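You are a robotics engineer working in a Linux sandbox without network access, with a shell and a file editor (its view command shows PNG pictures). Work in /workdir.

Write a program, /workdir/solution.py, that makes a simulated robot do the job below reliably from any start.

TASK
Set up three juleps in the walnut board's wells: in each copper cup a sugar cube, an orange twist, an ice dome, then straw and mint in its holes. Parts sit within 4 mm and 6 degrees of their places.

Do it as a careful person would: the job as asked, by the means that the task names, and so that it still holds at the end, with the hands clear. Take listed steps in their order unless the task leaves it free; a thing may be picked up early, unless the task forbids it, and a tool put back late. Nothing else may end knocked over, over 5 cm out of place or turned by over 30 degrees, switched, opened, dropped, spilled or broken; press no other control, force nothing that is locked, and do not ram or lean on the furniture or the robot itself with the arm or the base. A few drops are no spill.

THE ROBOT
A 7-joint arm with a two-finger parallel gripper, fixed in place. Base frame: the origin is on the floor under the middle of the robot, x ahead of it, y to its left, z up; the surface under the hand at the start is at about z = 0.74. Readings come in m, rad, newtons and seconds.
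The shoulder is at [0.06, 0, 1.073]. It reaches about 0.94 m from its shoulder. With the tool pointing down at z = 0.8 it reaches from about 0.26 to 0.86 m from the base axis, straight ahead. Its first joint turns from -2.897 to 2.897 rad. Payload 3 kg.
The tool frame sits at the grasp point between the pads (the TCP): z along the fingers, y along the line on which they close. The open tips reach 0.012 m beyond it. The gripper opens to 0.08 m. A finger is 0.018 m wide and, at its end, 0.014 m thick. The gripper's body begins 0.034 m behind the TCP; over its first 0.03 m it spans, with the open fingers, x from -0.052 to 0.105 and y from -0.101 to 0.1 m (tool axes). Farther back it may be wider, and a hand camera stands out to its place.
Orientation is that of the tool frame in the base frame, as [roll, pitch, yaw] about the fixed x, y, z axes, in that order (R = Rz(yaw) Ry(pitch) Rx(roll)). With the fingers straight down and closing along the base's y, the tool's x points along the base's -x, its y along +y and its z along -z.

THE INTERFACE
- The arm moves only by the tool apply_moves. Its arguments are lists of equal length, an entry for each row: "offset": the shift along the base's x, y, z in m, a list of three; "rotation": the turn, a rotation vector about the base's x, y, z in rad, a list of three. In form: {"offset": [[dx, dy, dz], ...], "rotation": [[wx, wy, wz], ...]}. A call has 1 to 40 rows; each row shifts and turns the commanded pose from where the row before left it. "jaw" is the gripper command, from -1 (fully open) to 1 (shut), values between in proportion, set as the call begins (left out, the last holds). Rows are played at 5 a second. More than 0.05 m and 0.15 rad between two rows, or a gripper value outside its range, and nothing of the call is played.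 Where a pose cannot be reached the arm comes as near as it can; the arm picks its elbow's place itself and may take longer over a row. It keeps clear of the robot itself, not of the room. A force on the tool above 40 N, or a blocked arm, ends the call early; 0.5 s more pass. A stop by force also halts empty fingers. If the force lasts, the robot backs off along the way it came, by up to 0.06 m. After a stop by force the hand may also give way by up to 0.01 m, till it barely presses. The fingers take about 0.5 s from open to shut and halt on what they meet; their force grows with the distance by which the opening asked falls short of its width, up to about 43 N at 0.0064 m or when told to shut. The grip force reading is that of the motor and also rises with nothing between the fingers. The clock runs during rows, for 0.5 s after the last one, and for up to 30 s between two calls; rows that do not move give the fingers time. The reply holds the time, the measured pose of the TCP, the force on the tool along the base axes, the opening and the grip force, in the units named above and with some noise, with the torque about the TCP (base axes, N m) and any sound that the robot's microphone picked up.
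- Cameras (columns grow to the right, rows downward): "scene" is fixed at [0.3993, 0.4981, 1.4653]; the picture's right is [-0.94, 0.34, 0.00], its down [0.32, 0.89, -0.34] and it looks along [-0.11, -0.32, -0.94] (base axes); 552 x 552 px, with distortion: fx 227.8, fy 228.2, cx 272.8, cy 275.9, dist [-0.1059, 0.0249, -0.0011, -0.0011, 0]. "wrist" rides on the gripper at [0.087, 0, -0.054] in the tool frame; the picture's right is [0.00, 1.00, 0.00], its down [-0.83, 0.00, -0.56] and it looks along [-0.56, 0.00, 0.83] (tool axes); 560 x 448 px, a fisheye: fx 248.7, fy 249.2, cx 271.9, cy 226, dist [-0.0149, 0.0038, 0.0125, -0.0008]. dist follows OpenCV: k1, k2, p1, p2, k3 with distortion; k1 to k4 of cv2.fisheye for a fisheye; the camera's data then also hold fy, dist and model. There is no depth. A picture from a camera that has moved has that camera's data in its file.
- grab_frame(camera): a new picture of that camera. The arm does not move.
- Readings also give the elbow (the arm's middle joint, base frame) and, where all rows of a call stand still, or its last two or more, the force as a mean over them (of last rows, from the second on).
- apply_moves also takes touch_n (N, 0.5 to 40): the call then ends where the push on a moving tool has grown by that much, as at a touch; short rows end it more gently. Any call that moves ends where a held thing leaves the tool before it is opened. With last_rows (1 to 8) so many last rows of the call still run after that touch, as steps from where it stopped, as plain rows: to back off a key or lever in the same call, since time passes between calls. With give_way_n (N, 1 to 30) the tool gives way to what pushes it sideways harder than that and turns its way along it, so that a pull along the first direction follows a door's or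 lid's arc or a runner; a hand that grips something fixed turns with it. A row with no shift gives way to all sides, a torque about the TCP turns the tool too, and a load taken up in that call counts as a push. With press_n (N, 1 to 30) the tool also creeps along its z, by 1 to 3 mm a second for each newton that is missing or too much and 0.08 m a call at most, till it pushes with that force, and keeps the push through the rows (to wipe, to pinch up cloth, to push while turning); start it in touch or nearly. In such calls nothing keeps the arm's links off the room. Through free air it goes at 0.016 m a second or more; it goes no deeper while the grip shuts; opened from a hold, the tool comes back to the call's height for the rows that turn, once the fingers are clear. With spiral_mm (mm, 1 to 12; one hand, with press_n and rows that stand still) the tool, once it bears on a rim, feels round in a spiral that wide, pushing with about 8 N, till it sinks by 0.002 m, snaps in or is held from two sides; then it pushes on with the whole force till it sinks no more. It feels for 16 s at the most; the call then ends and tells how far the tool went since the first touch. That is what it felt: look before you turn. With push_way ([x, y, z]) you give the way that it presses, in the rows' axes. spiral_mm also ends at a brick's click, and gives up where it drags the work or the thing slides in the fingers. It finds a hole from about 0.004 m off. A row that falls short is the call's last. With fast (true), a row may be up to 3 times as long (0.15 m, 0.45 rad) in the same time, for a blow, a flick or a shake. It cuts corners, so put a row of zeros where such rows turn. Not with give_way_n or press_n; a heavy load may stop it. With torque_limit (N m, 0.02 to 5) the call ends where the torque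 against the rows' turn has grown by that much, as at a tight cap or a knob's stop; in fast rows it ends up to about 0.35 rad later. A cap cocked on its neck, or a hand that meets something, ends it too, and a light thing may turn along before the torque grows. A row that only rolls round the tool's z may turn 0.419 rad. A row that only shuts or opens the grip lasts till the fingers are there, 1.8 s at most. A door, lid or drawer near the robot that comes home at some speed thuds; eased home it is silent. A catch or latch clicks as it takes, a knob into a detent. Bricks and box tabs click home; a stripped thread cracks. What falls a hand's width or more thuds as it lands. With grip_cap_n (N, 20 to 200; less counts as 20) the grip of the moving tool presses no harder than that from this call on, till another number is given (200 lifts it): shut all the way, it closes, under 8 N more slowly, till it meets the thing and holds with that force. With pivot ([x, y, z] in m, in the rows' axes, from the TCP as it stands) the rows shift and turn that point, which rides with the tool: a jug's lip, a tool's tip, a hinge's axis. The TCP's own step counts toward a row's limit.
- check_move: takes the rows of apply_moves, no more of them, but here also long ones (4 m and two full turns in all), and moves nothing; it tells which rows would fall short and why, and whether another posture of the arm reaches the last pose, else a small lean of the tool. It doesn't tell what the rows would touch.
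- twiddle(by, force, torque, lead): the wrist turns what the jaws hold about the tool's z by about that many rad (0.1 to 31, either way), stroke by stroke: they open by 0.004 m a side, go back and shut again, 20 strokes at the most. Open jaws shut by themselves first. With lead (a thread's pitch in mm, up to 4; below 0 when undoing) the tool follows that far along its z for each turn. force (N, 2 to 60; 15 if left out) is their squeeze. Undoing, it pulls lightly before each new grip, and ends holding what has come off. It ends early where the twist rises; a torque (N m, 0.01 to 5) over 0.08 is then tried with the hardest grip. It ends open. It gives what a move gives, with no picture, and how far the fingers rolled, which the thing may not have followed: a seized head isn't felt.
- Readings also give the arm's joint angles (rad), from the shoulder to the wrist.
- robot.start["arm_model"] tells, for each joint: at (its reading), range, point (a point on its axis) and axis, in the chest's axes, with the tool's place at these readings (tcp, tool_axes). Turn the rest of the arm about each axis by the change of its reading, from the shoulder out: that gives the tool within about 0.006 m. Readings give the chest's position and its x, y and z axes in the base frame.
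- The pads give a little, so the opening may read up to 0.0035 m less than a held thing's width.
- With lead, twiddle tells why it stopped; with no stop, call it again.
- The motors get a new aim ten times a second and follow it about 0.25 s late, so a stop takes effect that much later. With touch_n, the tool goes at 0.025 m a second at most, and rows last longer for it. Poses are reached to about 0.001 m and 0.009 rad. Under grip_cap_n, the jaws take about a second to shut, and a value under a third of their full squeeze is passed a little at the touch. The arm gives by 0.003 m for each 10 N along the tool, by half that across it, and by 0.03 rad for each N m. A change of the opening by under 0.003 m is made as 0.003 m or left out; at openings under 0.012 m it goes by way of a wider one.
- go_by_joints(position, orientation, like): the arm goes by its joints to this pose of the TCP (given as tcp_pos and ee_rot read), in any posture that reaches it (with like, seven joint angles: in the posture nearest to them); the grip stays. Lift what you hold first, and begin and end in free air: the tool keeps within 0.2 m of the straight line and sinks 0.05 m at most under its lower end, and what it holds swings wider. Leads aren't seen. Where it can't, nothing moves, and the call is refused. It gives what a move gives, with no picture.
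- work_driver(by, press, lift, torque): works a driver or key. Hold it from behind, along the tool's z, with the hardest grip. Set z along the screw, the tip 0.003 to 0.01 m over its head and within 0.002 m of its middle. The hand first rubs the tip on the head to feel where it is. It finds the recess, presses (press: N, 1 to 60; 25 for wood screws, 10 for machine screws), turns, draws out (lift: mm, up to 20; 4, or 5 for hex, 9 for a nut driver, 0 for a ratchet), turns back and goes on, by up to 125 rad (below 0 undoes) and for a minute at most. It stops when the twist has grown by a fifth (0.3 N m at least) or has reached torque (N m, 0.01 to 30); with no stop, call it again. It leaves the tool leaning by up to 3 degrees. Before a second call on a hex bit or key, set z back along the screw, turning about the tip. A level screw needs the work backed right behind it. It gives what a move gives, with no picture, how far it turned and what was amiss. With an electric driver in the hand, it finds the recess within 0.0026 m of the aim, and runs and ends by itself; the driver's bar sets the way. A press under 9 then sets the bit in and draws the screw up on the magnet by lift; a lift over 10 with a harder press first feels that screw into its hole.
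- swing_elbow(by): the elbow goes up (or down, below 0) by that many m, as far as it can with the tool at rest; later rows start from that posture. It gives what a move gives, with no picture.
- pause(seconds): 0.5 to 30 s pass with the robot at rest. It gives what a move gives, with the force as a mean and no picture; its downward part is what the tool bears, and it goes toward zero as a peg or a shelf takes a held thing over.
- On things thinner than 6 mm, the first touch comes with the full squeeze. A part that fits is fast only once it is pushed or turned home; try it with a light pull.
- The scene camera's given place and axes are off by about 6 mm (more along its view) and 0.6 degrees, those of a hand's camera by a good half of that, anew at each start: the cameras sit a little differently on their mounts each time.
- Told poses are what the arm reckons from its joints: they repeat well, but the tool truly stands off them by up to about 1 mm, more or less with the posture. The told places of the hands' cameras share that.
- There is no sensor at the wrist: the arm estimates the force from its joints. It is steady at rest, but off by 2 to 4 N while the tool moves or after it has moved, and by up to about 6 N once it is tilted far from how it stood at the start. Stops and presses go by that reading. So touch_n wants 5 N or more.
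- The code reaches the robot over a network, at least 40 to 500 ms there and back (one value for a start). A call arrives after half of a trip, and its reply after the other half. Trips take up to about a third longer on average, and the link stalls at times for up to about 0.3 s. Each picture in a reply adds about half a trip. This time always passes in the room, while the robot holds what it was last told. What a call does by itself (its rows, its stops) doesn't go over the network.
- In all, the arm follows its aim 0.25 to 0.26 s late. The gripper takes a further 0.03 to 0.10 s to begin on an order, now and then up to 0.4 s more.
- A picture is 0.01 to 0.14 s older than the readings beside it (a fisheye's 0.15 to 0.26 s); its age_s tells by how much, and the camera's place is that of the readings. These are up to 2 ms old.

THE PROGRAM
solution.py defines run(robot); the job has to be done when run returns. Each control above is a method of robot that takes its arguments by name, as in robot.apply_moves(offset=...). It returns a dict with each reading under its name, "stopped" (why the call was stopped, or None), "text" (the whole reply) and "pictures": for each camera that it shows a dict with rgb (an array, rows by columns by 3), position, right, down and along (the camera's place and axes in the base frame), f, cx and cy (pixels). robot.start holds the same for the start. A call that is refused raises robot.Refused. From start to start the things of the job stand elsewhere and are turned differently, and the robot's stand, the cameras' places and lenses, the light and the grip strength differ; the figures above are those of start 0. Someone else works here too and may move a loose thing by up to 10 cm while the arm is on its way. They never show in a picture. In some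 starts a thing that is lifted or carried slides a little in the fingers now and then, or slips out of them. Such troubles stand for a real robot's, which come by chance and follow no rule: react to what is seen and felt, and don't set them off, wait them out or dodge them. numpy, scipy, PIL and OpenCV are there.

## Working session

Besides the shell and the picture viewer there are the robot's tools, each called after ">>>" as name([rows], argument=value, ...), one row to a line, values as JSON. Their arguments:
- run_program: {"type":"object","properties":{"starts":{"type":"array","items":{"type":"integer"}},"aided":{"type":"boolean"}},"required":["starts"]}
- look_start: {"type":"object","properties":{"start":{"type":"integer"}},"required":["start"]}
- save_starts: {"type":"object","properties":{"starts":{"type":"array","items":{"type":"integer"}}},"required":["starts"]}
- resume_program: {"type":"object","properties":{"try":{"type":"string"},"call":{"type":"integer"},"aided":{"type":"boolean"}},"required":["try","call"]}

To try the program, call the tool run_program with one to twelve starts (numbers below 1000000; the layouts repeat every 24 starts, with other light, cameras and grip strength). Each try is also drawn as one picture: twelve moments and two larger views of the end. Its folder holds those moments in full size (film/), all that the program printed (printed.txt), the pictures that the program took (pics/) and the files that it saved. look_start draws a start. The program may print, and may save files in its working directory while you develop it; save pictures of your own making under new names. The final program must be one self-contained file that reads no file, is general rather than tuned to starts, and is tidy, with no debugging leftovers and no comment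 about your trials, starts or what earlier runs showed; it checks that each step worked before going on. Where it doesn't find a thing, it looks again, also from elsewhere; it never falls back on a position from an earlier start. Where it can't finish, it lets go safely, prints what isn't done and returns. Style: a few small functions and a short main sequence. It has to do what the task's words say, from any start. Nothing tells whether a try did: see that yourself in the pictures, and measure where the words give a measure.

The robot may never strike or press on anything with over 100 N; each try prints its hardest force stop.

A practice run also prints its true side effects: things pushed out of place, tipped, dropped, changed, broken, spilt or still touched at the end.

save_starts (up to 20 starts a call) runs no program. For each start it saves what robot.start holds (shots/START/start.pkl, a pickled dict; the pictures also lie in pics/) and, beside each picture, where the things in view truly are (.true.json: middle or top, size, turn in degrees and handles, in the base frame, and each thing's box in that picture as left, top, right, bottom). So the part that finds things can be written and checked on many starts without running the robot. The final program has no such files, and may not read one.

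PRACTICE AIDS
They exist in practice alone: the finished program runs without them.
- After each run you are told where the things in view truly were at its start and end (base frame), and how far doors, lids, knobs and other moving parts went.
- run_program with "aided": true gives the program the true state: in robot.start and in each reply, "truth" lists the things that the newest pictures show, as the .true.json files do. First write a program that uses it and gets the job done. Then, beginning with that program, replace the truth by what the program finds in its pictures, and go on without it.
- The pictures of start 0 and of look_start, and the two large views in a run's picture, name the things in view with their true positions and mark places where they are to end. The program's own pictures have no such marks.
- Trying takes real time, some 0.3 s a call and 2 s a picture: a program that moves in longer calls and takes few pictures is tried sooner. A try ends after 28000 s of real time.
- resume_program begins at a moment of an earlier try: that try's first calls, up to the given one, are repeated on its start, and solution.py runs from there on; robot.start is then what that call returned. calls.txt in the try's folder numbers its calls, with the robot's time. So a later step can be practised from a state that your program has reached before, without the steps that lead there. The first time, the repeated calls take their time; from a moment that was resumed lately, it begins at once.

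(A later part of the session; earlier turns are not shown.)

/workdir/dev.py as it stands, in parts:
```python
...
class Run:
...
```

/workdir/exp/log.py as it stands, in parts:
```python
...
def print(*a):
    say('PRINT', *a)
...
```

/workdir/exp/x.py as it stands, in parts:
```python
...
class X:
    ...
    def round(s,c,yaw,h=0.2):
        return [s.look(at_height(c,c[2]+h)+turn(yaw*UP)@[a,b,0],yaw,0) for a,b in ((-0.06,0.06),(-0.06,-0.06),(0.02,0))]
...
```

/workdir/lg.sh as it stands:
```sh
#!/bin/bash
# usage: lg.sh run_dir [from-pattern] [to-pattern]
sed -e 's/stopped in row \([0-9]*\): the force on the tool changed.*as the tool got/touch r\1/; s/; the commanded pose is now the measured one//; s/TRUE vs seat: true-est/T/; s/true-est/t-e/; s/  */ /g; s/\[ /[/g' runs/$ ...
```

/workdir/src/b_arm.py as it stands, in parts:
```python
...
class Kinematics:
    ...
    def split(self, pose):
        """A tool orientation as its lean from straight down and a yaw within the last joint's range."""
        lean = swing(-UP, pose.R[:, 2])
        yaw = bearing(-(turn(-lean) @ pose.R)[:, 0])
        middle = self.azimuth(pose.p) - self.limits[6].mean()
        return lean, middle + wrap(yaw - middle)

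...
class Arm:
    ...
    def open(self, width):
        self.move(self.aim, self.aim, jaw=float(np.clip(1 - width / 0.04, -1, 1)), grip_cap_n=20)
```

```bash
cd /workdir && cat src/j_count.py src/k_job.py exp/log.py dev.py
```

```text
# ------------------------------------------------------------------ knowing the counter

class Counter:
    """The board, the parts that lie loose, and those that have been put in their places."""

    def __init__(self, hand, middle, far):
        self.hand, self.middle, self.far = hand, middle, far
        self.board, self.loose, self.placed = None, [], [{}, {}, {}]

    def things(self, *but):
        placed = [part for well in self.placed for part in well.values()]
        return [part for part in [self.board, *self.loose, *placed] if part not in but]

    def refresh(self):
        self.hand.relief.stand(self.things(self.hand.load))

    def host(self, kind, well):
        return self.board if kind is CUP else self.placed[well][(DOME if kind in (STRAW, MINT) else CUP).name]

    def seat(self, kind, well):
        host = self.host(kind, well)
        axes = turn((host if host.kind is DOME else self.board).yaw * UP)
        return Pose(host.foot + axes @ (np.array(kind.seat) + [(kind is CUP) * (well - 1) * WELL_PITCH, 0, 0]), axes)

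    def note(self, kind, pictures, middle, reach):
        """Replaces what was known of a kind's loose parts round a place by what the pictures show."""
        placed = [well[kind.name] for well in self.placed if kind.name in well]
        kept = [part for part in self.loose if part.kind is kind and apart(part.middle, middle) >= reach]
        seen = [part.face(self.far - np.pi / 2) if kind in (CUBE, DOME) else part
                for part in find(kind, pictures, middle, reach)
                if all(np.linalg.norm(part.middle - other.middle) > 0.015 for other in placed + kept)]
        self.loose = [part for part in self.loose if part.kind is not kind] + (seen + kept)[:3 - len(placed)]

    def sweep(self, shift=0.0):
        """Pictures of the whole working area, taken in rows."""
        far, left = heading(self.far), heading(self.far + np.pi / 2)
        rows = ((-0.21, np.linspace(0.32, -0.38, 11), 0.0), (-0.03, np.linspace(-0.38, 0.32, 11), 0.0),
                (0.1, np.linspace(0.26, -0.3, 9), np.pi))
        return [self.hand.look(self.middle + (depth + shift + 0.02 * (-1) ** k) * far + side * left + 1.07 * UP,
                               self.far + yaw, -0.25)
                for depth, sides, yaw in rows for k, side in enumerate(sides)]

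    def search(self, kinds, pictures):
        for kind in kinds:
            self.note(kind, pictures, self.middle - 0.1 * heading(self.far) - 0.03 * heading(self.far + np.pi / 2), 0.45)


def overview(hand, shift):
    """Frames from high over the counter, all round the front of the robot."""
    frames = []
    for azimuth, radius, yaw in ((-0.1, 0.42, 0), (0.15, 0.55, 0.7), (0.4, 0.45, 0), (0.6, 0.58, -0.7),
                                 (0.85, 0.45, 0), (1.05, 0.58, 0.7), (1.35, 0.45, 0)):
        lens = at_height(hand.joints.shoulder, 1.14) + (radius + shift) * heading(azimuth)
        hand.travel(hand.viewpoint(lens, azimuth + yaw, -0.15))
        frames.append(hand.frame())
    return frames


def survey(hand):
    """Measures the camera's mount, then finds the parts and all that stands round them."""
    for shift in (0.0, 0.06, -0.05):
        frames = overview(hand, shift)
        hand.white = white_of([frame[0] for frame in frames])
        pictures = [Picture(*frame, hand.mount, hand.white) for frame in frames]
        hand.mount = calibrate(pictures)
        domes = np.array([dome.foot for dome in find(DOME, pictures, np.array([0.45, 0.3, 0.0]), 0.55)[:3]])
        if len(domes) >= 2:
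            break
    else:
        raise Trouble("the ice domes are nowhere to be seen")
    middle = at_height(domes.mean(0), 0.0)
    row = np.linalg.svd((domes - domes.mean(0))[:, :2])[2][0]
    counter = Counter(hand, middle, bearing(middle) + wrap(bearing(row) + np.pi / 2 - bearing(middle), np.pi))
    for shift in (0.0, -0.05):
        pictures = counter.sweep(shift)
        boards = find(BOARD, pictures, middle - 0.12 * heading(counter.far), 0.4)
        if boards:
            break
    else:
        raise Trouble("the board is nowhere to be seen")
    counter.board = boards[0].face(counter.far - np.pi / 2)
    counter.search(KINDS[1:], pictures)
    hand.relief = Relief(with_cards(surfaces(pictures), middle, heading(counter.far)), counter.things(), middle)
    return counter


# ------------------------------------------------------------------ taking a part

def plan(counter, part, seat, host=None):
    """The cost of taking a part to a seat, the grasp, and the turn of the seat that goes with it."""
    open_host = host if part.kind in (CUBE, TWIST, DOME) else None
    result = Planner(counter.hand.joints, counter.hand.relief).grasp(
        part, seat, counter.things(part), counter.things(part, open_host))
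    counter.refresh()
    return result


def choose(counter, poses, part):
    """The cost of the best of the tool's poses at a part, and that pose."""
    hand = counter.hand
    result = Planner(hand.joints, hand.relief.stand(counter.things(part))).best(poses, part.kind.opening)
    counter.refresh()
    return result


def look_closely(counter, part, yaw):
    """Measures a loose part from near by; raises Trouble if it isn't where it was."""
    hand, kind = counter.hand, part.kind
    hand.open(max(kind.opening, 0.05))
    pictures = hand.look_round(part.middle + 0.04 * UP * (kind in (CUP, DOME, STRAW)), yaw, 0.2 if kind is MINT else 0.16)
    seen = [other for other in find(kind, pictures, part.middle, 0.02)
            if np.linalg.norm(other.middle - part.middle) < 0.006 and other.way @ part.way > 0.99]
    if not seen:
        counter.note(kind, hand.look_round(at_height(part.middle, COUNTER), yaw, 0.28), part.middle, 0.16)
        raise Trouble(f"a {kind.name} has been moved")
    spin = turn_vector(seen[0].pose.R.T @ part.pose.R)[2]
    part.pose = seen[0].pose.spun(spin - wrap(spin, 2 * np.pi / kind.turns) * (kind.turns != ROUND))


def take(counter, part, grasp):
    hand, goal = counter.hand, part.pose @ grasp
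    hand.open(part.kind.opening)
    hand.travel(goal.backed(0.04))
    hand.snap()
    hand.go(goal, touch_n=6)
    hand.grip(part, grasp)
    counter.refresh()


def fetch(counter, part, grasp):
    """Looks at a loose part, grips it and lifts it."""
    hand = counter.hand
    look_closely(counter, part, hand.joints.split(part.pose @ grasp)[1])
    take(counter, part, grasp)
    hand.go(hand.aim.shifted(0.05 * UP), stride=0.02)
    hand.snap()


def lay_out(counter, stalk, seat):
    """Lays a stalk that is hard to get at on the bare counter, so that it can be taken from there to its seat."""
    hand = counter.hand
    cost, pose = choose(counter, crown_grasps(stalk), stalk)
    if cost == np.inf:
        raise Trouble("a mint stalk is out of reach")
    grasp = stalk.pose.inverse() @ pose
    for spot, yaw in product(hand.relief.open_spots()[:12], ALL_ROUND[::3]):
        way = unit(heading(yaw) + 0.11 * UP)
        laid = Part(MINT, spot)
        laid.pose = Pose(spot + 0.003 * UP - 0.07 * heading(yaw),
                         turn(swing(unit(at_height(stalk.way, 0.0)), heading(yaw))) @ turn(swing(stalk.way, unit(unit(at_height(stalk.way, 0.0)) + 0.11 * UP))) @ stalk.pose.R)
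        if (hand.relief.fine(laid.pose(skin(MINT, 0.004)) + 0.005 * UP) < 0.1
                and choose(counter, [laid.pose @ grasp], stalk)[0] < 1.0 and plan(counter, laid, seat)[0] < 1.2):
            break
    else:
        raise Trouble("there is no room to lay a mint stalk out")
    fetch(counter, stalk, grasp)
    goal = laid.pose @ hand.held.inverse()
    goal = goal.shifted(UP * max(COUNTER + 0.003 - tips(goal)[:, 2].min(), 0.002))
    hand.travel(goal.shifted(0.03 * UP))
    hand.snap()
    hand.feel(goal)
    hand.release()
    counter.note(MINT, hand.look_round(stalk.middle, hand.joints.split(hand.aim)[1], 0.22), stalk.middle, 0.06)
    counter.refresh()


# ------------------------------------------------------------------ putting a part in its place

def over(hand, seat, height):
    """The tool's pose that holds its load this high over where it is let go."""
    return release_pose(hand.load.kind, seat, hand.held.inverse()).shifted(height * UP)


def set_in(hand, seat):
    """Lowers a cup into its well, or a dome into its cup."""
    height = 0.014 if hand.load.kind is CUP else 0.048
    hand.travel(over(hand, seat, height + 0.012))
    hand.snap()
    hand.go(over(hand, seat, height))
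    hand.settle(seat)
    hand.feel(hand.aim.shifted(-height * UP))
    hand.snap()
    if hand.pose.p[2] - over(hand, seat, 0.0).p[2] > 0.004:
        raise Trouble(f"a {hand.load.kind.name} caught on a rim")


def drop_in(hand, seat):
    """Holds a cube or twist just over its cup, so level that it won't tumble as it lands."""
    hand.travel(over(hand, seat, 0.02))
    hand.snap()
    hand.go(over(hand, seat, 0.009))
    hand.level(over(hand, seat, 0.0).R)
    hand.feel(hand.aim.shifted(over(hand, seat, 0.0).p - hand.pose.p))
    hand.snap()


def thread_in(hand, seat):
    """Feeds a straw or stalk into its hole, having measured how it hangs from the fingers."""
    kind = hand.load.kind
    for attempt in range(4):
        height = seat.p[2] + HOLE_DEPTH + 0.008 - (over(hand, seat, 0.0) @ hand.held).p[2]
        hand.travel(over(hand, seat, height + 0.01))
        for _ in range(2):
            stick = fit_held(hand.snap(), kind, hand.pose @ hand.held)
            if stick.quality < 0.6:
                raise Trouble(f"a {kind.name} doesn't hang as it should")
            hand.held = hand.pose.inverse() @ stick.pose
            seat = Pose(seat.p, turn(swing(stick.way, UP)) @ stick.pose.R)
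            hand.go(over(hand, seat, height))
        hand.settle(seat)
        hand.snap()
        hand.feel(hand.aim.shifted(-height * UP))
        hand.snap()
        if hand.pose.p[2] - over(hand, seat, 0.0).p[2] < 0.008:
            return
        hand.held = hand.held.shifted((seat.p[2] + HOLE_DEPTH - (hand.pose @ hand.held).p[2]) * hand.held.R[:, 2])
        hand.go(hand.aim.shifted(0.018 * UP))
    raise Trouble(f"a {kind.name} doesn't find its hole")


def stand_up(counter, stalk, seat, side):
    """Takes a stalk by its leaves, and leans it from the middle of its hole's floor on one flat wall."""
    hand = counter.hand
    sides = [stalk.pose @ grasp_on(MINT, 0.0, bearing(seat.R[:, 0]) - stalk.yaw + yaw) for yaw in (0.0, np.pi)]
    cost, pose = choose(counter, sides, stalk)
    if cost == np.inf:
        raise Trouble("there is no room to stand a mint stalk up")
    take(counter, stalk, stalk.pose.inverse() @ pose)
    now = hand.pose @ hand.held
    goal = Pose(seat.p, turn(swing(now.R[:, 2], unit(seat.R @ (HOLE_DEPTH * UP + 0.0023 * heading(side))))) @ now.R)
    hand.go(hand.aim.shifted(0.003 * UP), (goal @ hand.held.inverse()).shifted(0.003 * UP), stride=0.004)
    hand.settle(goal)
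    hand.go(hand.aim.shifted(UP * (seat.p[2] - (hand.pose @ hand.held).p[2])))
    hand.snap()
    hand.release()


def inspect(counter, kind, well):
    """The part as it stands at its seat, or None."""
    hand, seat = counter.hand, counter.seat(kind, well)
    hand.open(max(hand.width, 0.06))
    if kind in (STRAW, MINT):
        yaws = counter.board.yaw + np.array([0.25, 0.75, 1.25, 1.75]) * np.pi
        yaws = sorted(yaws, key=lambda yaw: wrap(yaw - hand.joints.azimuth(seat.p) - 0.8))
        stick = fit_planted(kind, [hand.look(seat.p + 0.195 * UP - 0.1 * heading(yaw), yaw, 0.3) for yaw in yaws], seat.p)
        return stick if stick.quality > 0.6 else None
    if kind in (CUBE, TWIST):
        floor = counter.host(kind, well).pose(0.015 * UP)
        return fit_in_cup(kind, hand.look_round(floor, counter.board.yaw + np.pi / 2, 0.14, 0.06), seat)
    pictures = hand.look_round(seat(kind.outline[-1][0] * UP), hand.joints.split(hand.aim)[1], 0.14)
    return next(iter(find(kind, pictures, seat.p, 0.025, floor=seat.p[2])), None)


def error(part, seat):
    """How far a part is from its seat, as a share of the 4 mm and 6 degrees that are allowed."""
    turned = 0.0 if part.kind.turns == ROUND else wrap(part.yaw - bearing(seat.R[:, 0]), 2 * np.pi / part.kind.turns)
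    return max(apart(part.foot, seat.p) / 0.004, apart(part.middle, seat.p) / 0.004,
               np.hypot(turned, np.arccos(min(part.way[2], 1.0))) / np.radians(6))


def bring(counter, kind, well):
    """Takes the handiest loose part of a kind to its seat at a well."""
    hand, seat = counter.hand, counter.seat(kind, well)
    plans = [(*plan(counter, part, seat, counter.host(kind, well)), part) for part in counter.loose if part.kind is kind]
    if not plans:
        counter.search([kind], counter.sweep(-0.03))
        raise Trouble(f"a {kind.name} had to be looked for")
    cost, grasp, spin, part = min(plans, key=lambda option: option[0])
    if kind is MINT and cost > 3.5:
        lay_out(counter, min((option[3] for option in plans), key=lambda stalk: choose(counter, crown_grasps(stalk), stalk)[0]), seat)
        return
    if grasp is None:
        raise Trouble(f"a {kind.name} is out of reach")
    fetch(counter, part, grasp)
    (set_in if kind in (CUP, DOME) else drop_in if kind in (CUBE, TWIST) else thread_in)(hand, seat.spun(spin))
    hand.release()
    counter.loose.remove(part)
    part.pose = seat
    counter.placed[well][kind.name] = part
    counter.refresh()


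def check(counter, kind, well):
    """Looks at a part that has been put in, and sets it right; tells whether it is in its place."""
    part, seat = counter.placed[well][kind.name], counter.seat(kind, well)
    for attempt in range(10):
        seen = inspect(counter, kind, well)
        if not seen:
            return False
        if kind is not TWIST:
            part.pose = seen.face(counter.board.yaw).pose if kind is DOME else seen.pose
        counter.refresh()
        if kind is not MINT or error(seen, seat) < (0.83 if attempt < 6 else 0.96):
            return error(seen, seat) < 1.0
        stand_up(counter, part, seat, (np.pi, -np.pi / 2, np.pi / 2)[attempt % 3])
    return False


def recover(counter, kind):
    hand = counter.hand
    if hand.load:
        part, hand.load = hand.load, None
        hand.snap()
        hand.open(0.08)
        hand.move(hand.aim.backed(0.04))
        counter.note(kind, hand.look_round(at_height(hand.pose.p, COUNTER), hand.joints.split(hand.aim)[1], 0.3), hand.pose.p, 0.2)
    counter.refresh()


def fit(counter, kind, well):
    """Brings a part of a kind to its place at a well; tells whether it is there."""
    for _ in range(6):
        try:
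            if kind.name not in counter.placed[well]:
                bring(counter, kind, well)
            if kind.name in counter.placed[well]:
                return check(counter, kind, well)
        except Trouble as trouble:
            print(trouble)
            recover(counter, kind)
    return False


def run(robot):
    hand = Hand(robot)
    counter = survey(hand)
    steps = list(product((CUP, CUBE, TWIST, DOME), (2, 1, 0))) + [(kind, well) for well in (2, 1, 0) for kind in (STRAW, MINT)]
    for kind, well in steps:
        try:
            if not fit(counter, kind, well):
                print(f"not done: the {kind.name} of julep {well + 1}")
        except KeyError:
            print("no host")
    hand.travel(Pose(at_height(counter.board.foot, 1.1), facing(counter.far)))
    hand.snap()


# ---------------------------------------------------------------- development log
import pickle, sys, traceback, time
np.set_printoptions(linewidth=200, suppress=True, precision=1)
LOG = dict(frames=[], events=[], calls=[], tag=[], truth={})
_out = open('log.txt', 'w')
def say(*a):
    _print('%4d %6.1f' % (len(LOG['calls']), LOG['calls'][-1]['time_s'] if LOG['calls'] else 0), *a, file=_out, flush=True)
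_print = print
def print(*a):
    say('PRINT', *a)
NAMES = {'copper cup': 'cup', 'sugar cube': 'cube', 'orange twist': 'twist', 'ice dome': 'dome', 'straw': 'straw', 'mint stalk': 'mint', 'walnut board': 'board'}
def true_of(part, at=None):
    at = part.middle if at is None else at
    T = [t for t in LOG.get('T', []) if NAMES[part.kind.name] in t['name'] and 'block' not in t['name']]
    return min(T, key=lambda t: np.linalg.norm(t['centre'] - at), default=None)
def versus(part):
    t = true_of(part)
    if t is None: return 'no truth'
    return 'true-est %s yaw %.0f tilt %d' % ((t['centre'] - part.middle) * 1e3, np.degrees(wrap(np.radians(t['yaw']) - part.yaw, 2 * np.pi / part.kind.turns)), t['tilt'])
class Spy:
    def __init__(s, robot): s.r = robot; s.start = robot.start; s.Refused = robot.Refused
    def __getattr__(s, name):
        f = getattr(s.r, name)
        def call(**k):
            r = f(**k)
            LOG['calls'].append({**{q: r.get(q) for q in ('time_s', 'tcp_pos', 'ee_rot', 'contact_force', 'grip_width', 'finger_force', 'stopped', 'joint angles', 'sound')}, 'name': name, 'tag': '/'.join(LOG['tag'])})
            if r.get('time_s') is None: LOG['calls'][-1]['time_s'] = LOG['calls'][-2]['time_s']
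            if name == 'grab_frame': LOG['T'] = r.get('truth', [])
            if r.get('stopped'): say('STOP', '/'.join(LOG['tag']), r['stopped'][:150], r.get('contact_force'), r.get('tcp_pos'))
            if r.get('sound'): say('SOUND', r['sound'])
            return r
        return call
def traced(name, after=None, owner=None):
    f = getattr(owner, name) if owner else globals()[name]
    def g(*a, **k):
        LOG['tag'].append(name)
        try: r = f(*a, **k)
        finally: LOG['tag'].pop()
        if after: after(r, *a, **k)
        return r
    setattr(owner, name, g) if owner else globals().__setitem__(name, g)
def _frame(r, hand):
    rec = dict(call=len(LOG['calls']), p=hand.pose.p, R=hand.pose.R, width=hand.width, tag='/'.join(LOG['tag']), truth=LOG['T'], step=LOG.get('step'),
               load=hand.load and hand.load.kind.name, held=hand.load and tuple(hand.held), cam={k: v for k, v in r[0].items() if k != 'rgb'})
    LOG['frames'].append(rec); LOG['mount'], LOG['white'] = hand.mount, hand.white
    if hand.load:
        q = Part(hand.load.kind, [0, 0, 0]); q.pose = hand.pose @ hand.held; t = true_of(q)
        if t: say('   held', rec['tag'], 'off', (t['centre'] - q.middle) @ hand.pose.R * 1e3, 'tilt %d/%.0f' % (t['tilt'], np.degrees(np.arccos(min(q.way[2], 1)))), 'yaw %.0f' % np.degrees(wrap(np.radians(t['yaw']) - q.yaw, 2 * np.pi / q.kind.turns)), 'w %.1f f %.1f' % (hand.width * 1e3, hand.squeeze), 'level', turn_vector(q.pose.R @ turn(-q.yaw * UP))[:2] * 1e3 if q.way[2] > 0.99 else '')
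def _inspect(r, counter, kind, well):
    seat = counter.seat(kind, well); q = Part(kind, seat.p, bearing(seat.R[:, 0]))
    say('   inspect', kind.name, well, 'TRUE vs seat:', versus(q), '| seen', r and ('foot %s mid %s yaw %.1f tilt %.1f q %.2f' % ((r.foot - seat.p) @ seat.R * 1e3, (r.middle - q.middle) @ seat.R * 1e3, np.degrees(wrap(r.yaw - q.yaw, 2 * np.pi / kind.turns)), np.degrees(np.arccos(r.way[2])), r.quality)))
    LOG['events'].append(('inspect', len(LOG['frames']), kind.name, well, tuple(seat), true_of(q)))
def _survey(c, hand):
    say('survey mount', hand.mount * 1e3, [(NAMES[k.name], sum(p.kind is k for p in c.loose)) for k in KINDS[1:]], 'board %.0f' % np.degrees(wrap(c.board.yaw - c.far + np.pi / 2)))
    LOG['counter'] = c
traced('frame', _frame, Hand)
traced('survey', _survey)
traced('inspect', _inspect)
traced('look_closely', lambda r, c, part, *a: say('   close', versus(part)))
traced('plan', lambda r, c, part, *a, **k: say('   plan', part.middle * 1e3, '%.1f' % r[0], '' if r[1] is None else 'tilt %.2f' % np.arccos(-r[1].R[2, 2])))
def _level(r, h, axes): say('   level', (h.pose.R[:, 2] - axes[:, 2]) * 1e3, (told_axes(LOG['frames'][-1]['cam']).T @ tool_from_camera(h.sights)[0])[:, 2] * 1e3 - axes[:, 2] * 1e3)
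traced('level', _level, Hand)
traced('settle', lambda r, h, goal, *a: say('   settle', (goal.p - (h.pose @ h.held).p)[:2] * 1e3), Hand)
traced('pinch_lightly', lambda r, h, *a: say('   pinch', r, h.width, h.squeeze), Hand)
traced('grip', None, Hand)
traced('fit_held', lambda r, pic, kind, pose: say('   fit_held q %.2f' % r.quality, 'moved', (r.foot - pose.p) @ pic.tool.R * 1e3, versus(r)))
traced('lay_out', lambda r, *a: say('   laid out'))
for _n in ('take', 'fetch', 'set_in', 'drop_in', 'thread_in', 'stand_up', 'recover'): traced(_n)
_fit = fit
def fit(counter, kind, well):
    LOG['step'] = (kind.name, well); say('FIT', kind.name, well); return _fit(counter, kind, well)
_run = run
def run(robot):
    t = time.time()
    try: _run(Spy(robot))
    except Exception: say(traceback.format_exc()); _print('CRASH')
    say('END real %.0f' % (time.time() - t))
    c = LOG.pop('counter', None)
    if c: LOG.update(middle=c.middle, far=c.far, fixed=c.hand.relief.fixed)
    LOG['sights'] = c and c.hand.sights
    LOG['start'] = {k: v for k, v in robot.start.items() if k != 'pictures'}
    pickle.dump(LOG, open('log.pkl', 'wb'))
import glob,pickle,time,sys
exec(''.join(open(f).read() for f in sorted(glob.glob('/workdir/src/*.py'))))
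COUNTER=0.74
def loadset(s,mount=None):
    d=pickle.load(open(f'/workdir/data/s{s}.pkl','rb'))
    if mount is None:
        try: mount=pickle.load(open('/workdir/data/mounts.pkl','rb'))[s]
        except Exception: mount=np.zeros(6)
    white=white_of([v['pic'] for v in d['views']])
    P=[Picture(v['pic'],Pose(v['p'],v['R']),v['width'],mount,white) for v in d['views']]
    return P,d
def truth(d,name): return [t for t in d['truth'] if name in t['name']]
def save(f,im): cv2.imwrite('/workdir/v/'+f,np.clip(im,0,255).astype(np.uint8)[...,::-1] if im.ndim==3 else np.clip(im,0,255).astype(np.uint8))
def tile(ims,cols):
    ims=list(ims)
    while len(ims)%cols: ims.append(np.zeros_like(ims[0]))
    return np.vstack([np.hstack(ims[i:i+cols]) for i in range(0,len(ims),cols)])
np.set_printoptions(linewidth=170,suppress=True,precision=2)
class Run:
    def __init__(s,name):
        s.dir=glob.glob(f'/workdir/runs/{name}*')[0] if '_' not in name else '/workdir/runs/'+name
        s.L=pickle.load(open(s.dir+'/log.pkl','rb')); s.F=s.L['frames']
        names=sorted(glob.glob(s.dir+'/pics/*_wrist.png'),key=lambda n:int(n.split('/')[-1].split('_')[0]))[1:]
        for f,n in zip(s.F,names): f['file']=n
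    def rgb(s,f): return cv2.imread(f['file'])[...,::-1]
    def pic(s,f): return Picture({**f['cam'],'rgb':s.rgb(f)},Pose(f['p'],f['R']),f['width'],s.L['mount'],s.L['white'])
    def sel(s,tag=None,kind=None,well=None): return [f for f in s.F if (tag is None or f['tag']==tag) and (kind is None or f['step'] and kind in f['step'][0]) and (well is None or f['step'] and f['step'][1]==well)]
def label(im,t):
    im=np.ascontiguousarray(im).astype(np.uint8); cv2.putText(im,str(t),(3,13),0,0.45,(255,255,0),1); return im
```

```bash
cd /workdir && ls runs | tail -30 && ls runs/039_start72 && cat runs/039_start72/printed.txt | head -20 && tail -5 runs/039_start72/calls.txt | cut -c1-400; ls start0/pics; du -sh runs; df -h . | tail -1
```

```text
033_start11
033_start17
033_start8
034_start48
035_start17
036_start1
036_start2
036_start48
036_start5
037_start1
037_start11
037_start2
037_start48
038_start29
038_start48
039_start72
039_start73
039_start74
039_start75
039_start76
039_start77
039_start78
039_start79
039_start80
039_start81
039_start82
039_start83
040_start48
040_start78
041_start17
calls.txt
film
film.png
log.pkl
log.txt
pics
printed.txt
solution.py
2532 4318.8 s grab_frame
2533 4321.0 s apply_moves
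2534 4328.5 s apply_moves
2535 4330.0 s apply_moves
2536 4330.6 s grab_frame
000_scene.json
000_scene.png
000_wrist.json
000_wrist.png
2.8G	runs
/dev/vda        252G  4.6G   77G   6% /
```

View /workdir/start0/pics/000_scene.png

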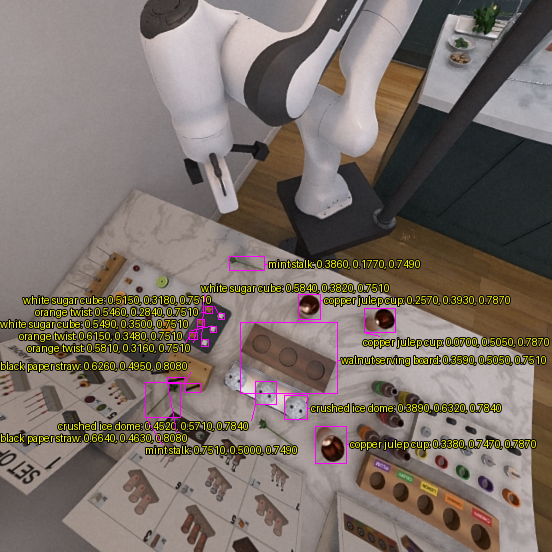

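```bash
cd /workdir && ls runs/039_start72/film; for s in 72 73 74 78 79 81 82; do echo == $s; tail -1 runs/039_start$s/log.txt; grep -c . runs/039_start$s/calls.txt; done; ./lg.sh 039_start82 | grep -E "FIT|PRINT|inspect|STOP" | head -120
```

```text
00_0s.png
01_92s.png
02_192s.png
03_482s.png
04_735s.png
05_1117s.png
06_1524s.png
07_2190s.png
08_2565s.png
09_3155s.png
10_3683s.png
11_4331s.png
== 72
2536 4330.0 END real 4246
2536
== 73
1683 2299.3 END real 2636
1683
== 74
1196 1755.0 END real 2080
1196
== 78
3080 4356.7 END real 4462
3080
== 79
2759 3944.3 END real 3947
2759
== 81
1930 2340.3 END real 2523
1930
== 82
 991 1283.8 END real 1530
991
114  FIT copper cup 2
131  PRINT the fingers missed a copper cup
151  PRINT a copper cup has been moved
181  STOP set_in touch r1 [-0.9, 0.9, 0.6] [0.3731, 0.0687, 0.8404]
183  PRINT a copper cup caught on a rim
213  PRINT the fingers missed a copper cup
232  PRINT a copper cup has been moved
260  STOP set_in touch r1 [-0.3, -0.2, -1.0] [0.3756, 0.0683, 0.8431]
262  PRINT a copper cup caught on a rim
275  PRINT not done: the copper cup of julep 3
275  FIT copper cup 1
294  PRINT a copper cup has been moved
324  STOP set_in touch r1 [-0.6, -0.9, 1.1] [0.4593, 0.0789, 0.8422]
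326  PRINT a copper cup caught on a rim
358  PRINT a copper cup has been moved
381  STOP set_in stopped in row 14: the force on the tool passed its limit at 63 N (the readings are from after the stop) [0.0, -1.0, 3.5] [0.4656, 0.0809, 0.872]
381  PRINT the arm was stopped on its way
413  PRINT a copper cup has been moved
506  PRINT a copper cup had to be looked for
506  PRINT not done: the copper cup of julep 2
506  FIT copper cup 0
599  PRINT a copper cup had to be looked for
802  PRINT the arm was stopped on its way
895  PRINT a copper cup had to be looked for
988  PRINT not done: the copper cup of julep 1
988  FIT sugar cube 2
988  PRINT no host
988  FIT sugar cube 1
988  PRINT no host
988  FIT sugar cube 0
988  PRINT no host
988  FIT orange twist 2
988  PRINT no host
988  FIT orange twist 1
988  PRINT no host
988  FIT orange twist 0
988  PRINT no host
988  FIT ice dome 2
988  PRINT no host
988  FIT ice dome 1
988  PRINT no host
988  FIT ice dome 0
988  PRINT no host
988  FIT straw 2
988  PRINT no host
988  FIT mint stalk 2
988  PRINT no host
988  FIT straw 1
988  PRINT no host
988  FIT mint stalk 1
988  PRINT no host
988  FIT straw 0
988  PRINT no host
988  FIT mint stalk 0
988  PRINT no host
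```

View /workdir/runs/039_start72/film.png

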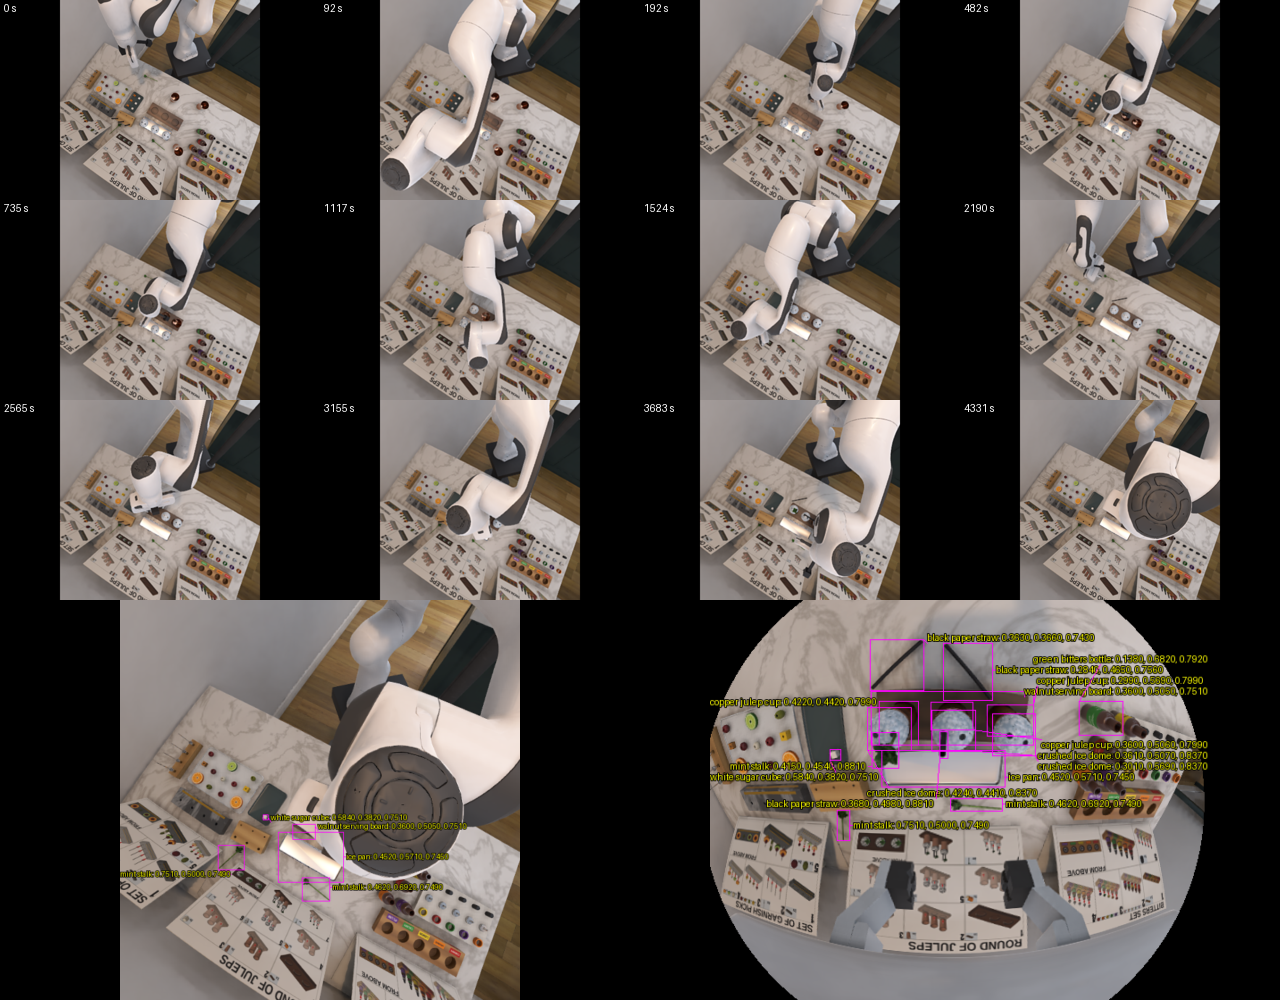

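```bash
cd /workdir && cat toy/drop.py; python -c "import mujoco; print(mujoco.__version__)"; for s in 72 73 74 78 79 81; do echo == $s; ./lg.sh 039_start$s | awk '/FIT sugar/{p=1} /FIT orange/{p=0} p' | grep -E "FIT|level|inspect|close|drop_in" | cut -c1-175| awk '/held/{h=$0;next} /inspect/{print h} {print}' ; done
```

```text
import mujoco,numpy as np,itertools
from scipy.spatial.transform import Rotation as Ro
def model(dt,solref,floor,multi,cone):
    g={'cyl':'<geom type="cylinder" size="0.025 0.002" pos="0 0 0.002" mass="0.04"/>','box':'<geom type="box" size="0.025 0.025 0.002" pos="0 0 0.002" mass="0.04"/>'}[floor]
    return mujoco.MjModel.from_xml_string(f'''<mujoco><option timestep="{dt}" cone="{cone}" impratio="10" integrator="implicitfast"><flag multiccd="{multi}"/></option>
<default><geom solref="{solref} 1" solimp="0.95 0.99 0.001" friction="0.8 0.005 0.0001" condim="4"/></default>
<worldbody><geom type="box" size="1 1 0.02" pos="0 0 -0.02"/><body><freejoint/>{g}</body><body pos="0.009 0 0.1"><freejoint/><geom type="box" size="0.0075 0.0075 0.0075" mass="0.004"/></body></worldbody></mujoco>''')
rng=np.random.default_rng(0)
for dt,solref,floor,multi in [(0.002,0.004,'cyl','enable'),(0.002,0.01,'cyl','enable'),(0.001,0.004,'cyl','enable'),(0.002,0.004,'box','enable'),(0.002,0.01,'box','enable'),(0.002,0.004,'cyl','disable')]:
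    m=model(dt,solref,floor,multi,'elliptic'); row=[]
    for tilt in (0,0.5,1,2,3,4,6,10,20):
        ok=0
        for k in range(30):
            d=mujoco.MjData(m); a=rng.uniform(0,6.28); d.qpos[9]=0.1+rng.uniform(0,0.003)
            d.qpos[10:14]=np.roll(Ro.from_rotvec(np.array([np.cos(a),np.sin(a),0])*tilt*1e-3).as_quat(),1)
            mujoco.mj_step(m,d,int(0.6/dt))
            ok+= np.hypot(d.qpos[7]-0.009,d.qpos[8])<0.003 and 2*np.arccos(min(1,abs(d.qpos[10])))<0.09
        row.append(int(ok))
    print(dt,solref,floor,multi,row)
3.10.0
== 72
253  FIT sugar cube 2
263  close t-e [0.4 0.3 0.1] yaw 0 tilt 0
327  level [-0.9 -1.4 0. ] [0.2 0.4 0. ]
330  held drop_in off [0.3 0.8 -0.7] tilt 0/0 yaw -0 w 14.6 f 13.7 level [-1.4 0.9]
342  inspect sugar cube 2 T [-1.3 7.3 0.6] yaw 5 tilt 0 | seen foot [-5.3 3.9 -0.1] mid [-5.3 3.9 -0.1] yaw 4.9 tilt 0.0 q 0.94
342  FIT sugar cube 1
352  close t-e [-0.2 0.4 0.1] yaw 0 tilt 0
399  level [-0.8 -1.5 0. ] [-0.3 0.2 0. ]
402  held drop_in off [0.5 0.2 -0.1] tilt 0/0 yaw -0 w 14.6 f 14.0 level [-1.5 0.8]
414  inspect sugar cube 1 T [2.6 1.7 1.2] yaw 1 tilt 0 | seen foot [1.7 2.9 -0.1] mid [1.7 2.9 -0.1] yaw 2.9 tilt 0.0 q 0.95
414  FIT sugar cube 0
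== 73
435  FIT sugar cube 2
445  close t-e [0.3 1.2 -0.2] yaw -0 tilt 0
758  level [0.5 1.7 0. ] [-0.7 0.3 0. ]
761  held drop_in off [-0.5 0.1 1.7] tilt 0/0 yaw 0 w 14.3 f 14.0 level [2.4 0.2]
773  inspect sugar cube 2 T [-0.6 0.2 -0. ] yaw 0 tilt 0 | seen foot [-0.7 -0.4 -0. ] mid [-0.7 -0.4 -0. ] yaw -1.9 tilt 0.0 q 1.00
773  FIT sugar cube 1
783  close t-e [0.5 1.1 -0.2] yaw -0 tilt 0
825  level [-0.2 2.4 0. ] [-0.2 -0.1 0. ]
826  STOP drop_in touch r1 [0.3, -0.6, 0.1] [0.3411, 0.5072, 0.8595]
828  held drop_in off [-0.5 -0.5 0.1] tilt 0/0 yaw 0 w 14.3 f 13.5 level [2.4 0.2]
840  inspect sugar cube 1 T [0.2 0.5 0.6] yaw 0 tilt 0 | seen foot [-0.3 -0.3 0. ] mid [-0.3 -0.3 0. ] yaw -0.6 tilt 0.0 q 0.93
840  FIT sugar cube 0
850  close t-e [0.7 0.8 -0.3] yaw 0 tilt 0
944  level [0.5 1.7 0. ] [0.4 -0.2 0. ]
947  held drop_in off [-0.4 0.2 -0.8] tilt 0/0 yaw 0 w 14.3 f 13.7 level [1.7 -0.5]
959  inspect sugar cube 0 T [-0.8 0. 0.3] yaw 0 tilt 0 | seen foot [-0.6 -0.5 0.1] mid [-0.6 -0.5 0.1] yaw -0.0 tilt 0.0 q 1.00
== 74
205  FIT sugar cube 2
215  close t-e [-0.4 -0.2 -0.1] yaw 0 tilt 0
269  level [-0.8 -1.3 -0. ] [-0.3 -0.3 -0. ]
272  held drop_in off [1. 0.4 -0.2] tilt 0/0 yaw 0 w 14.4 f 20.2 level [-1.3 0.8]
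284  inspect sugar cube 2 T [0.9 12.3 -0.1] yaw -42 tilt 0 | seen foot [-9. 9.5 -0.1] mid [-9. 9.5 -0.1] yaw -43.5 tilt 0.0 q 0.94
284  FIT sugar cube 1
294  close t-e [-0.3 -0.5 -0.2] yaw 1 tilt 0
353  level [-0.6 -1.2 0. ] [-0.2 0.5 -0. ]
356  held drop_in off [0.2 -0.4 -0.5] tilt 0/0 yaw 0 w 14.4 f 19.8 level [-1.2 0.6]
368  inspect sugar cube 1 T [0.1 -0.6 0. ] yaw 0 tilt 0 | seen foot [-0.2 -0.1 0. ] mid [-0.2 -0.1 0. ] yaw -0.6 tilt 0.0 q 0.91
368  FIT sugar cube 0
== 78
249  FIT sugar cube 2
259  close t-e [-0.6 0.4 -0.3] yaw 1 tilt 0
527  level [1.5 3. 0. ] [0.1 0.3 0. ]
530  held drop_in off [0. -0.8 0.2] tilt 0/0 yaw 0 w 14.5 f 11.6 level [3. -1.5]
542  inspect sugar cube 2 T [-0.3 0.3 -0.8] yaw 0 tilt 0 | seen foot [-0.1 -0.6 -0.3] mid [-0.1 -0.6 -0.3] yaw 0.5 tilt 0.0 q 0.93
542  FIT sugar cube 1
552  close t-e [-0.7 0.1 -0.4] yaw -0 tilt 0
708  level [1.2 1.6 0. ] [-0.1 0.7 0. ]
711  held drop_in off [-0.6 -0.4 0. ] tilt 0/0 yaw -0 w 14.5 f 11.6 level [1.6 -1.2]
723  inspect sugar cube 1 T [-0.2 -18.7 -0.2] yaw -20 tilt 0 | seen foot [0. 19.7 -0.2] mid [0. 19.7 -0.2] yaw -18.6 tilt 0.0 q 0.97
723  FIT sugar cube 0
733  close t-e [-0.5 0.3 -0.3] yaw -1 tilt 0
939  level [1.6 1.2 0. ] [0.1 0. 0. ]
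942  held drop_in off [-0.1 -0.7 -0.2] tilt 0/0 yaw 0 w 14.5 f 11.6 level [1.2 -1.6]
954  inspect sugar cube 0 T [-1. -3.3 -0.4] yaw 20 tilt 0 | seen foot [0.4 3.5 -0.3] mid [0.4 3.5 -0.3] yaw 20.4 tilt 0.0 q 0.91
== 79
247  FIT sugar cube 2
247  FIT sugar cube 1
257  close t-e [-0.7 0.3 0.2] yaw 1 tilt 0
404  level [0.5 -0.4 0. ] [0.5 0.6 0. ]
407  held drop_in off [-0.1 -0.6 -1.1] tilt 0/0 yaw -0 w 14.6 f 13.7 level [-0.4 -0.5]
419  inspect sugar cube 1 T [0.3 -0.8 0.5] yaw -2 tilt 0 | seen foot [-0.8 0.8 0. ] mid [-0.8 0.8 0. ] yaw -2.4 tilt 0.0 q 0.95
419  FIT sugar cube 0
429  close t-e [-0.6 -0.1 -0.1] yaw 1 tilt 0
444  close t-e [0.1 0.1 0.2] yaw 1 tilt 0
540  level [-0.2 0.4 -0. ] [0.2 -0.1 0. ]
543  held drop_in off [-0.1 -1. -0.8] tilt 0/0 yaw -0 w 14.6 f 14.3 level [0.4 0.2]
555  inspect sugar cube 0 T [0.1 -0.2 -0.4] yaw -1 tilt 0 | seen foot [-0.3 0.8 -0.4] mid [-0.3 0.8 -0.4] yaw -1.0 tilt 0.0 q 1.00
== 81
1325  FIT sugar cube 2
1335  close t-e [0.4 0.3 -0.3] yaw 0 tilt 0
1350  close t-e [0.1 -0.3 -0.4] yaw 0 tilt 0
1598  level [0.2 1.6 0. ] [0.2 0.8 0. ]
1601  held drop_in off [0.1 0.5 1.8] tilt 0/0 yaw -0 w 14.5 f 17.4 level [1.6 -0.2]
1613  inspect sugar cube 2 T [0.4 0.7 -0.5] yaw -0 tilt 0 | seen foot [1.2 -0.9 0.1] mid [1.2 -0.9 0.1] yaw 2.5 tilt 0.0 q 0.86
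1613  FIT sugar cube 1
1613  FIT sugar cube 0
```

```bash
cd /workdir && cat > t23.py <<'E'
from dev import *
for s in (76,73,72,79,81,82):
    r=Run(f'039_start{s}'); C=r.L['calls']
    if s==76: print(np.array(r.L['start']['arm_model']['range']).T)
    idx=[int(l.split()[0]) for l in open(r.dir+'/log.txt') if 'stopped on its way' in l and l.split()[0].isdigit()]
    if s==76: idx=[len(C)]
    print('==',s,idx[:14])
    for i in idx[:4]:
        for c in C[i-2:i]:
            if c['name']!='grab_frame': print('  ',i,c['tag'],np.array(c['tcp_pos']),np.array(c['joint angles']),(c['stopped'] or '')[:70])
E
python t23.py; cat runs/039_start76/log.txt | tail -12
```

```text
[[-2.86 -1.73 -2.86  0.1  -2.86 -0.58 -3.65]
 [ 2.86  1.73  2.86  3.04  2.86  3.12  2.08]]
== 76 [16]
   16 survey [0.38 0.46 1.07] [ 2.86 -0.67 -1.62  1.84 -0.65  1.46  0.25] 
== 73 [974, 989, 1004, 1228, 1243, 1258, 1579, 1590, 1601, 1612, 1623, 1634, 1636, 1638]
   974 fetch/take [0.52 0.33 0.76] [ 1.45  0.86 -0.8   2.06  1.02  0.69  0.69] stopped in row 2: the force on the tool changed by as much as was aske
   989 fetch/take [0.52 0.33 0.76] [ 1.45  0.85 -0.79  2.05  1.01  0.69  0.71] stopped in row 2: the force on the tool changed by as much as was aske
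   1004 fetch/take [0.52 0.32 0.76] [ 1.45  0.85 -0.79  2.06  1.02  0.68  0.74] stopped in row 2: the force on the tool changed by as much as was aske
   1228 fetch/take [0.58 0.4  0.76] [ 1.34  1.01 -0.76  1.71  0.93  0.82  0.65] stopped in row 2: the force on the tool changed by as much as was aske
== 72 [1514, 1859, 1874, 1889, 1901, 1916, 1931, 2461, 2476, 2491, 2506, 2518, 2533]
   1514 inspect [0.42 0.45 0.99] [ 0.07  0.14  0.81  2.25  0.17  0.57 -0.85] 
   1859 lay_out/fetch/take [0.48 0.66 0.8 ] [ 1.42  1.09 -0.5   1.31 -0.04  0.59 -1.89] stopped in row 1: the arm was blocked (forearm on something outside); 
   1874 lay_out/fetch/take [0.48 0.66 0.8 ] [ 1.42  1.09 -0.5   1.33 -0.06  0.58 -1.87] stopped in row 1: the arm was blocked (forearm on something outside); 
   1889 lay_out/fetch/take [0.48 0.66 0.8 ] [ 1.41  1.07 -0.49  1.34 -0.06  0.57 -1.88] stopped in row 1: the arm was blocked (forearm on something outside); 
== 79 [434, 651, 1336, 1924, 2122, 2134, 2146, 2158, 2170, 2182, 2678, 2690, 2705, 2717]
   434 fetch/take [ 0.54 -0.04  0.76] [-2.37 -0.68  2.41  2.32  1.02  0.52  0.79] stopped in row 2: the force on the tool changed by as much as was aske
   651 fetch/take [ 0.64 -0.09  0.76] [-2.42 -0.97  2.26  1.96  1.09  0.8   0.65] stopped in row 2: the force on the tool changed by as much as was aske
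   1336 stand_up/take [0.39 0.1  0.95] [-1.55  1.44  1.81  2.67 -1.16  1.55 -2.02] stopped in row 2: the force on the tool changed by as much as was aske
   1924  [0.53 0.51 1.  ] [ 0.32  0.76  0.68  1.28 -0.25  1.42  0.95] 
== 81 [697, 1046, 1340, 1628]
   697  [0.24 0.83 0.98] [ 1.56  0.95 -0.32  0.99  0.12  0.88 -2.54] 
   1046  [0.25 0.74 0.99] [ 1.71  0.69 -0.49  1.41  0.22  0.89 -2.66] 
   1340 fetch/take [0.46 0.36 0.76] [ 1.78  1.01 -1.    2.1   1.26  0.85  0.76] stopped in row 2: the force on the tool changed by as much as was aske
   1628 fetch/take [0.57 0.4  0.76] [ 1.49  1.13 -0.95  1.72  1.14  0.94  0.73] stopped in row 2: the force on the tool changed by as much as was aske
== 82 [381, 802]
   381 set_in [0.47 0.08 0.87] [ 0.92  0.01 -0.72  2.69  0.02  0.45 -3.08] stopped in row 14: the force on the tool passed its limit at 63 N (the
   802  [0.49 0.11 0.99] [ 0.13 -0.08  0.11  2.33  0.07  1.14  0.2 ] 
   802 frame [0.49 0.11 0.99] [ 0.13 -0.08  0.11  2.33  0.07  1.14  0.2 ] 
    frames = overview(hand, shift)
  File "solution.py", line 1326, in overview
    hand.travel(hand.viewpoint(lens, azimuth + yaw, -0.15))
    ~~~~~~~~~~~^^^^^^^^^^^^^^^^^^^^^^^^^^^^^^^^^^^^^^^^^^^^
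  File "solution.py", line 1173, in travel
    return self.go(goal)
           ~~~~~~~^^^^^^
  File "solution.py", line 1160, in go
    raise Trouble("the arm was stopped on its way")
<run_path>.Trouble: the arm was stopped on its way

  16   23.3 END real 17
```

```bash
cd /workdir && python - <<'E'
from dev import *
r=Run('039_start72'); m=r.L['start']['arm_model']
for k in m: print(k, np.round(np.array(m[k],float),3).tolist())
Q=np.array([c['joint angles'] for s in (72,74,78,79) for c in Run(f'039_start{s}').L['calls'] if c['joint angles']])
print(np.percentile(Q,[0,1,10,50,90,99,100],axis=0))
E
sed -n 1,3p runs/039_start72/calls.txt; cat exp/h.py
```

```text
at [0.348, -0.333, 0.012, 2.546, 0.004, 0.931, 0.356]
range [[-2.862, 2.862], [-1.728, 1.728], [-2.862, 2.862], [0.105, 3.037], [-2.862, 2.862], [-0.576, 3.124], [-3.648, 2.077]]
point [[0.06, 0.0, 0.0], [0.06, 0.0, 0.0], [-0.037, -0.035, 0.299], [0.036, -0.008, 0.326], [0.37, 0.117, 0.162], [0.37, 0.117, 0.162], [0.453, 0.147, 0.054]]
axis [[0.0, 0.0, 1.0], [-0.341, 0.94, 0.0], [-0.308, -0.111, 0.945], [-0.351, 0.936, -0.004], [0.751, 0.279, -0.599], [-0.349, 0.937, -0.001], [-0.002, -0.001, -1.0]]
slides [0.0, 0.0, 0.0, 0.0, 0.0, 0.0, 0.0]
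tcp [0.452, 0.147, -0.046]
tool_axes [[-1.0, -0.0, 0.002], [-0.0, 1.0, -0.001], [-0.002, -0.001, -1.0]]
[[-2.8  -1.41 -2.06  0.43 -2.03  0.25 -3.65]
 [-2.45 -1.21 -1.97  0.62 -1.26  0.36 -3.38]
 [-1.8  -1.16 -1.93  1.17 -1.09  0.45 -2.84]
 [ 0.61  0.29  0.07  1.97 -0.02  0.94  0.41]
 [ 2.29  0.98  1.98  2.76  0.61  1.39  1.78]
 [ 2.54  1.41  2.47  2.93  0.99  1.67  1.99]
 [ 2.8   1.45  2.65  3.    1.26  2.05  2.07]]
1 2.7 s apply_moves
2 4.7 s apply_moves
3 5.1 s grab_frame

import pickle
np.set_printoptions(linewidth=200,suppress=True,precision=1)
MODEL={'at': [-0.09425, -0.4304, -0.02548, 2.53771, -0.01169, 1.03481, -0.11153], 'range': [[-2.86234, 2.86234], [-1.72788, 1.72788], [-2.86234, 2.86234], [0.10472, 3.03687], [-2.86234, 2.86234], [-0.57596, 3.12414], [-3.64774, 2.07694]], 'point': [[0.06, 0.0, 0.0], [0.06, 0.0, 0.0], [-0.0713, 0.0124, 0.2872], [0.0031, 0.0033, 0.3216], [0.3729, -0.039, 0.1962], [0.3729, -0.039, 0.1962], [0.4603, -0.0487, 0.0891]], 'axis': [[0.0, 0.0, 1.0], [0.094, 0.9956, 0.0], [-0.4154, 0.0392, 0.9088], [0.1171, 0.9931, 0.0107], [0.8541, -0.0952, -0.5113], [0.1112, 0.9938, 0.0006], [-0.0006, 0.0006, -1.0]], 'slides': [False, False, False, False, False, False, False], 'tcp': [0.4603, -0.0487, -0.0109], 'tool_axes': [[-1.0, -0.0001, 0.0006], [-0.0001, 1.0, 0.0006], [-0.0006, 0.0006, -1.0]]}
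def resumed(robot):
    keep=robot.start['ee_rot']; robot.start['arm_model']=MODEL; robot.start['ee_rot']=[3.141,0,-3.141]
    h=Hand(robot); robot.start['ee_rot']=keep; h.read(robot.start); h.aim=h.pose
    return h
def truth_near(robot,name,p):
    T=[t for t in robot.grab_frame(camera='wrist')['truth'] if name in t['name'] and apart(t['centre'],p)<0.03]
    return T[0] if T else None
```

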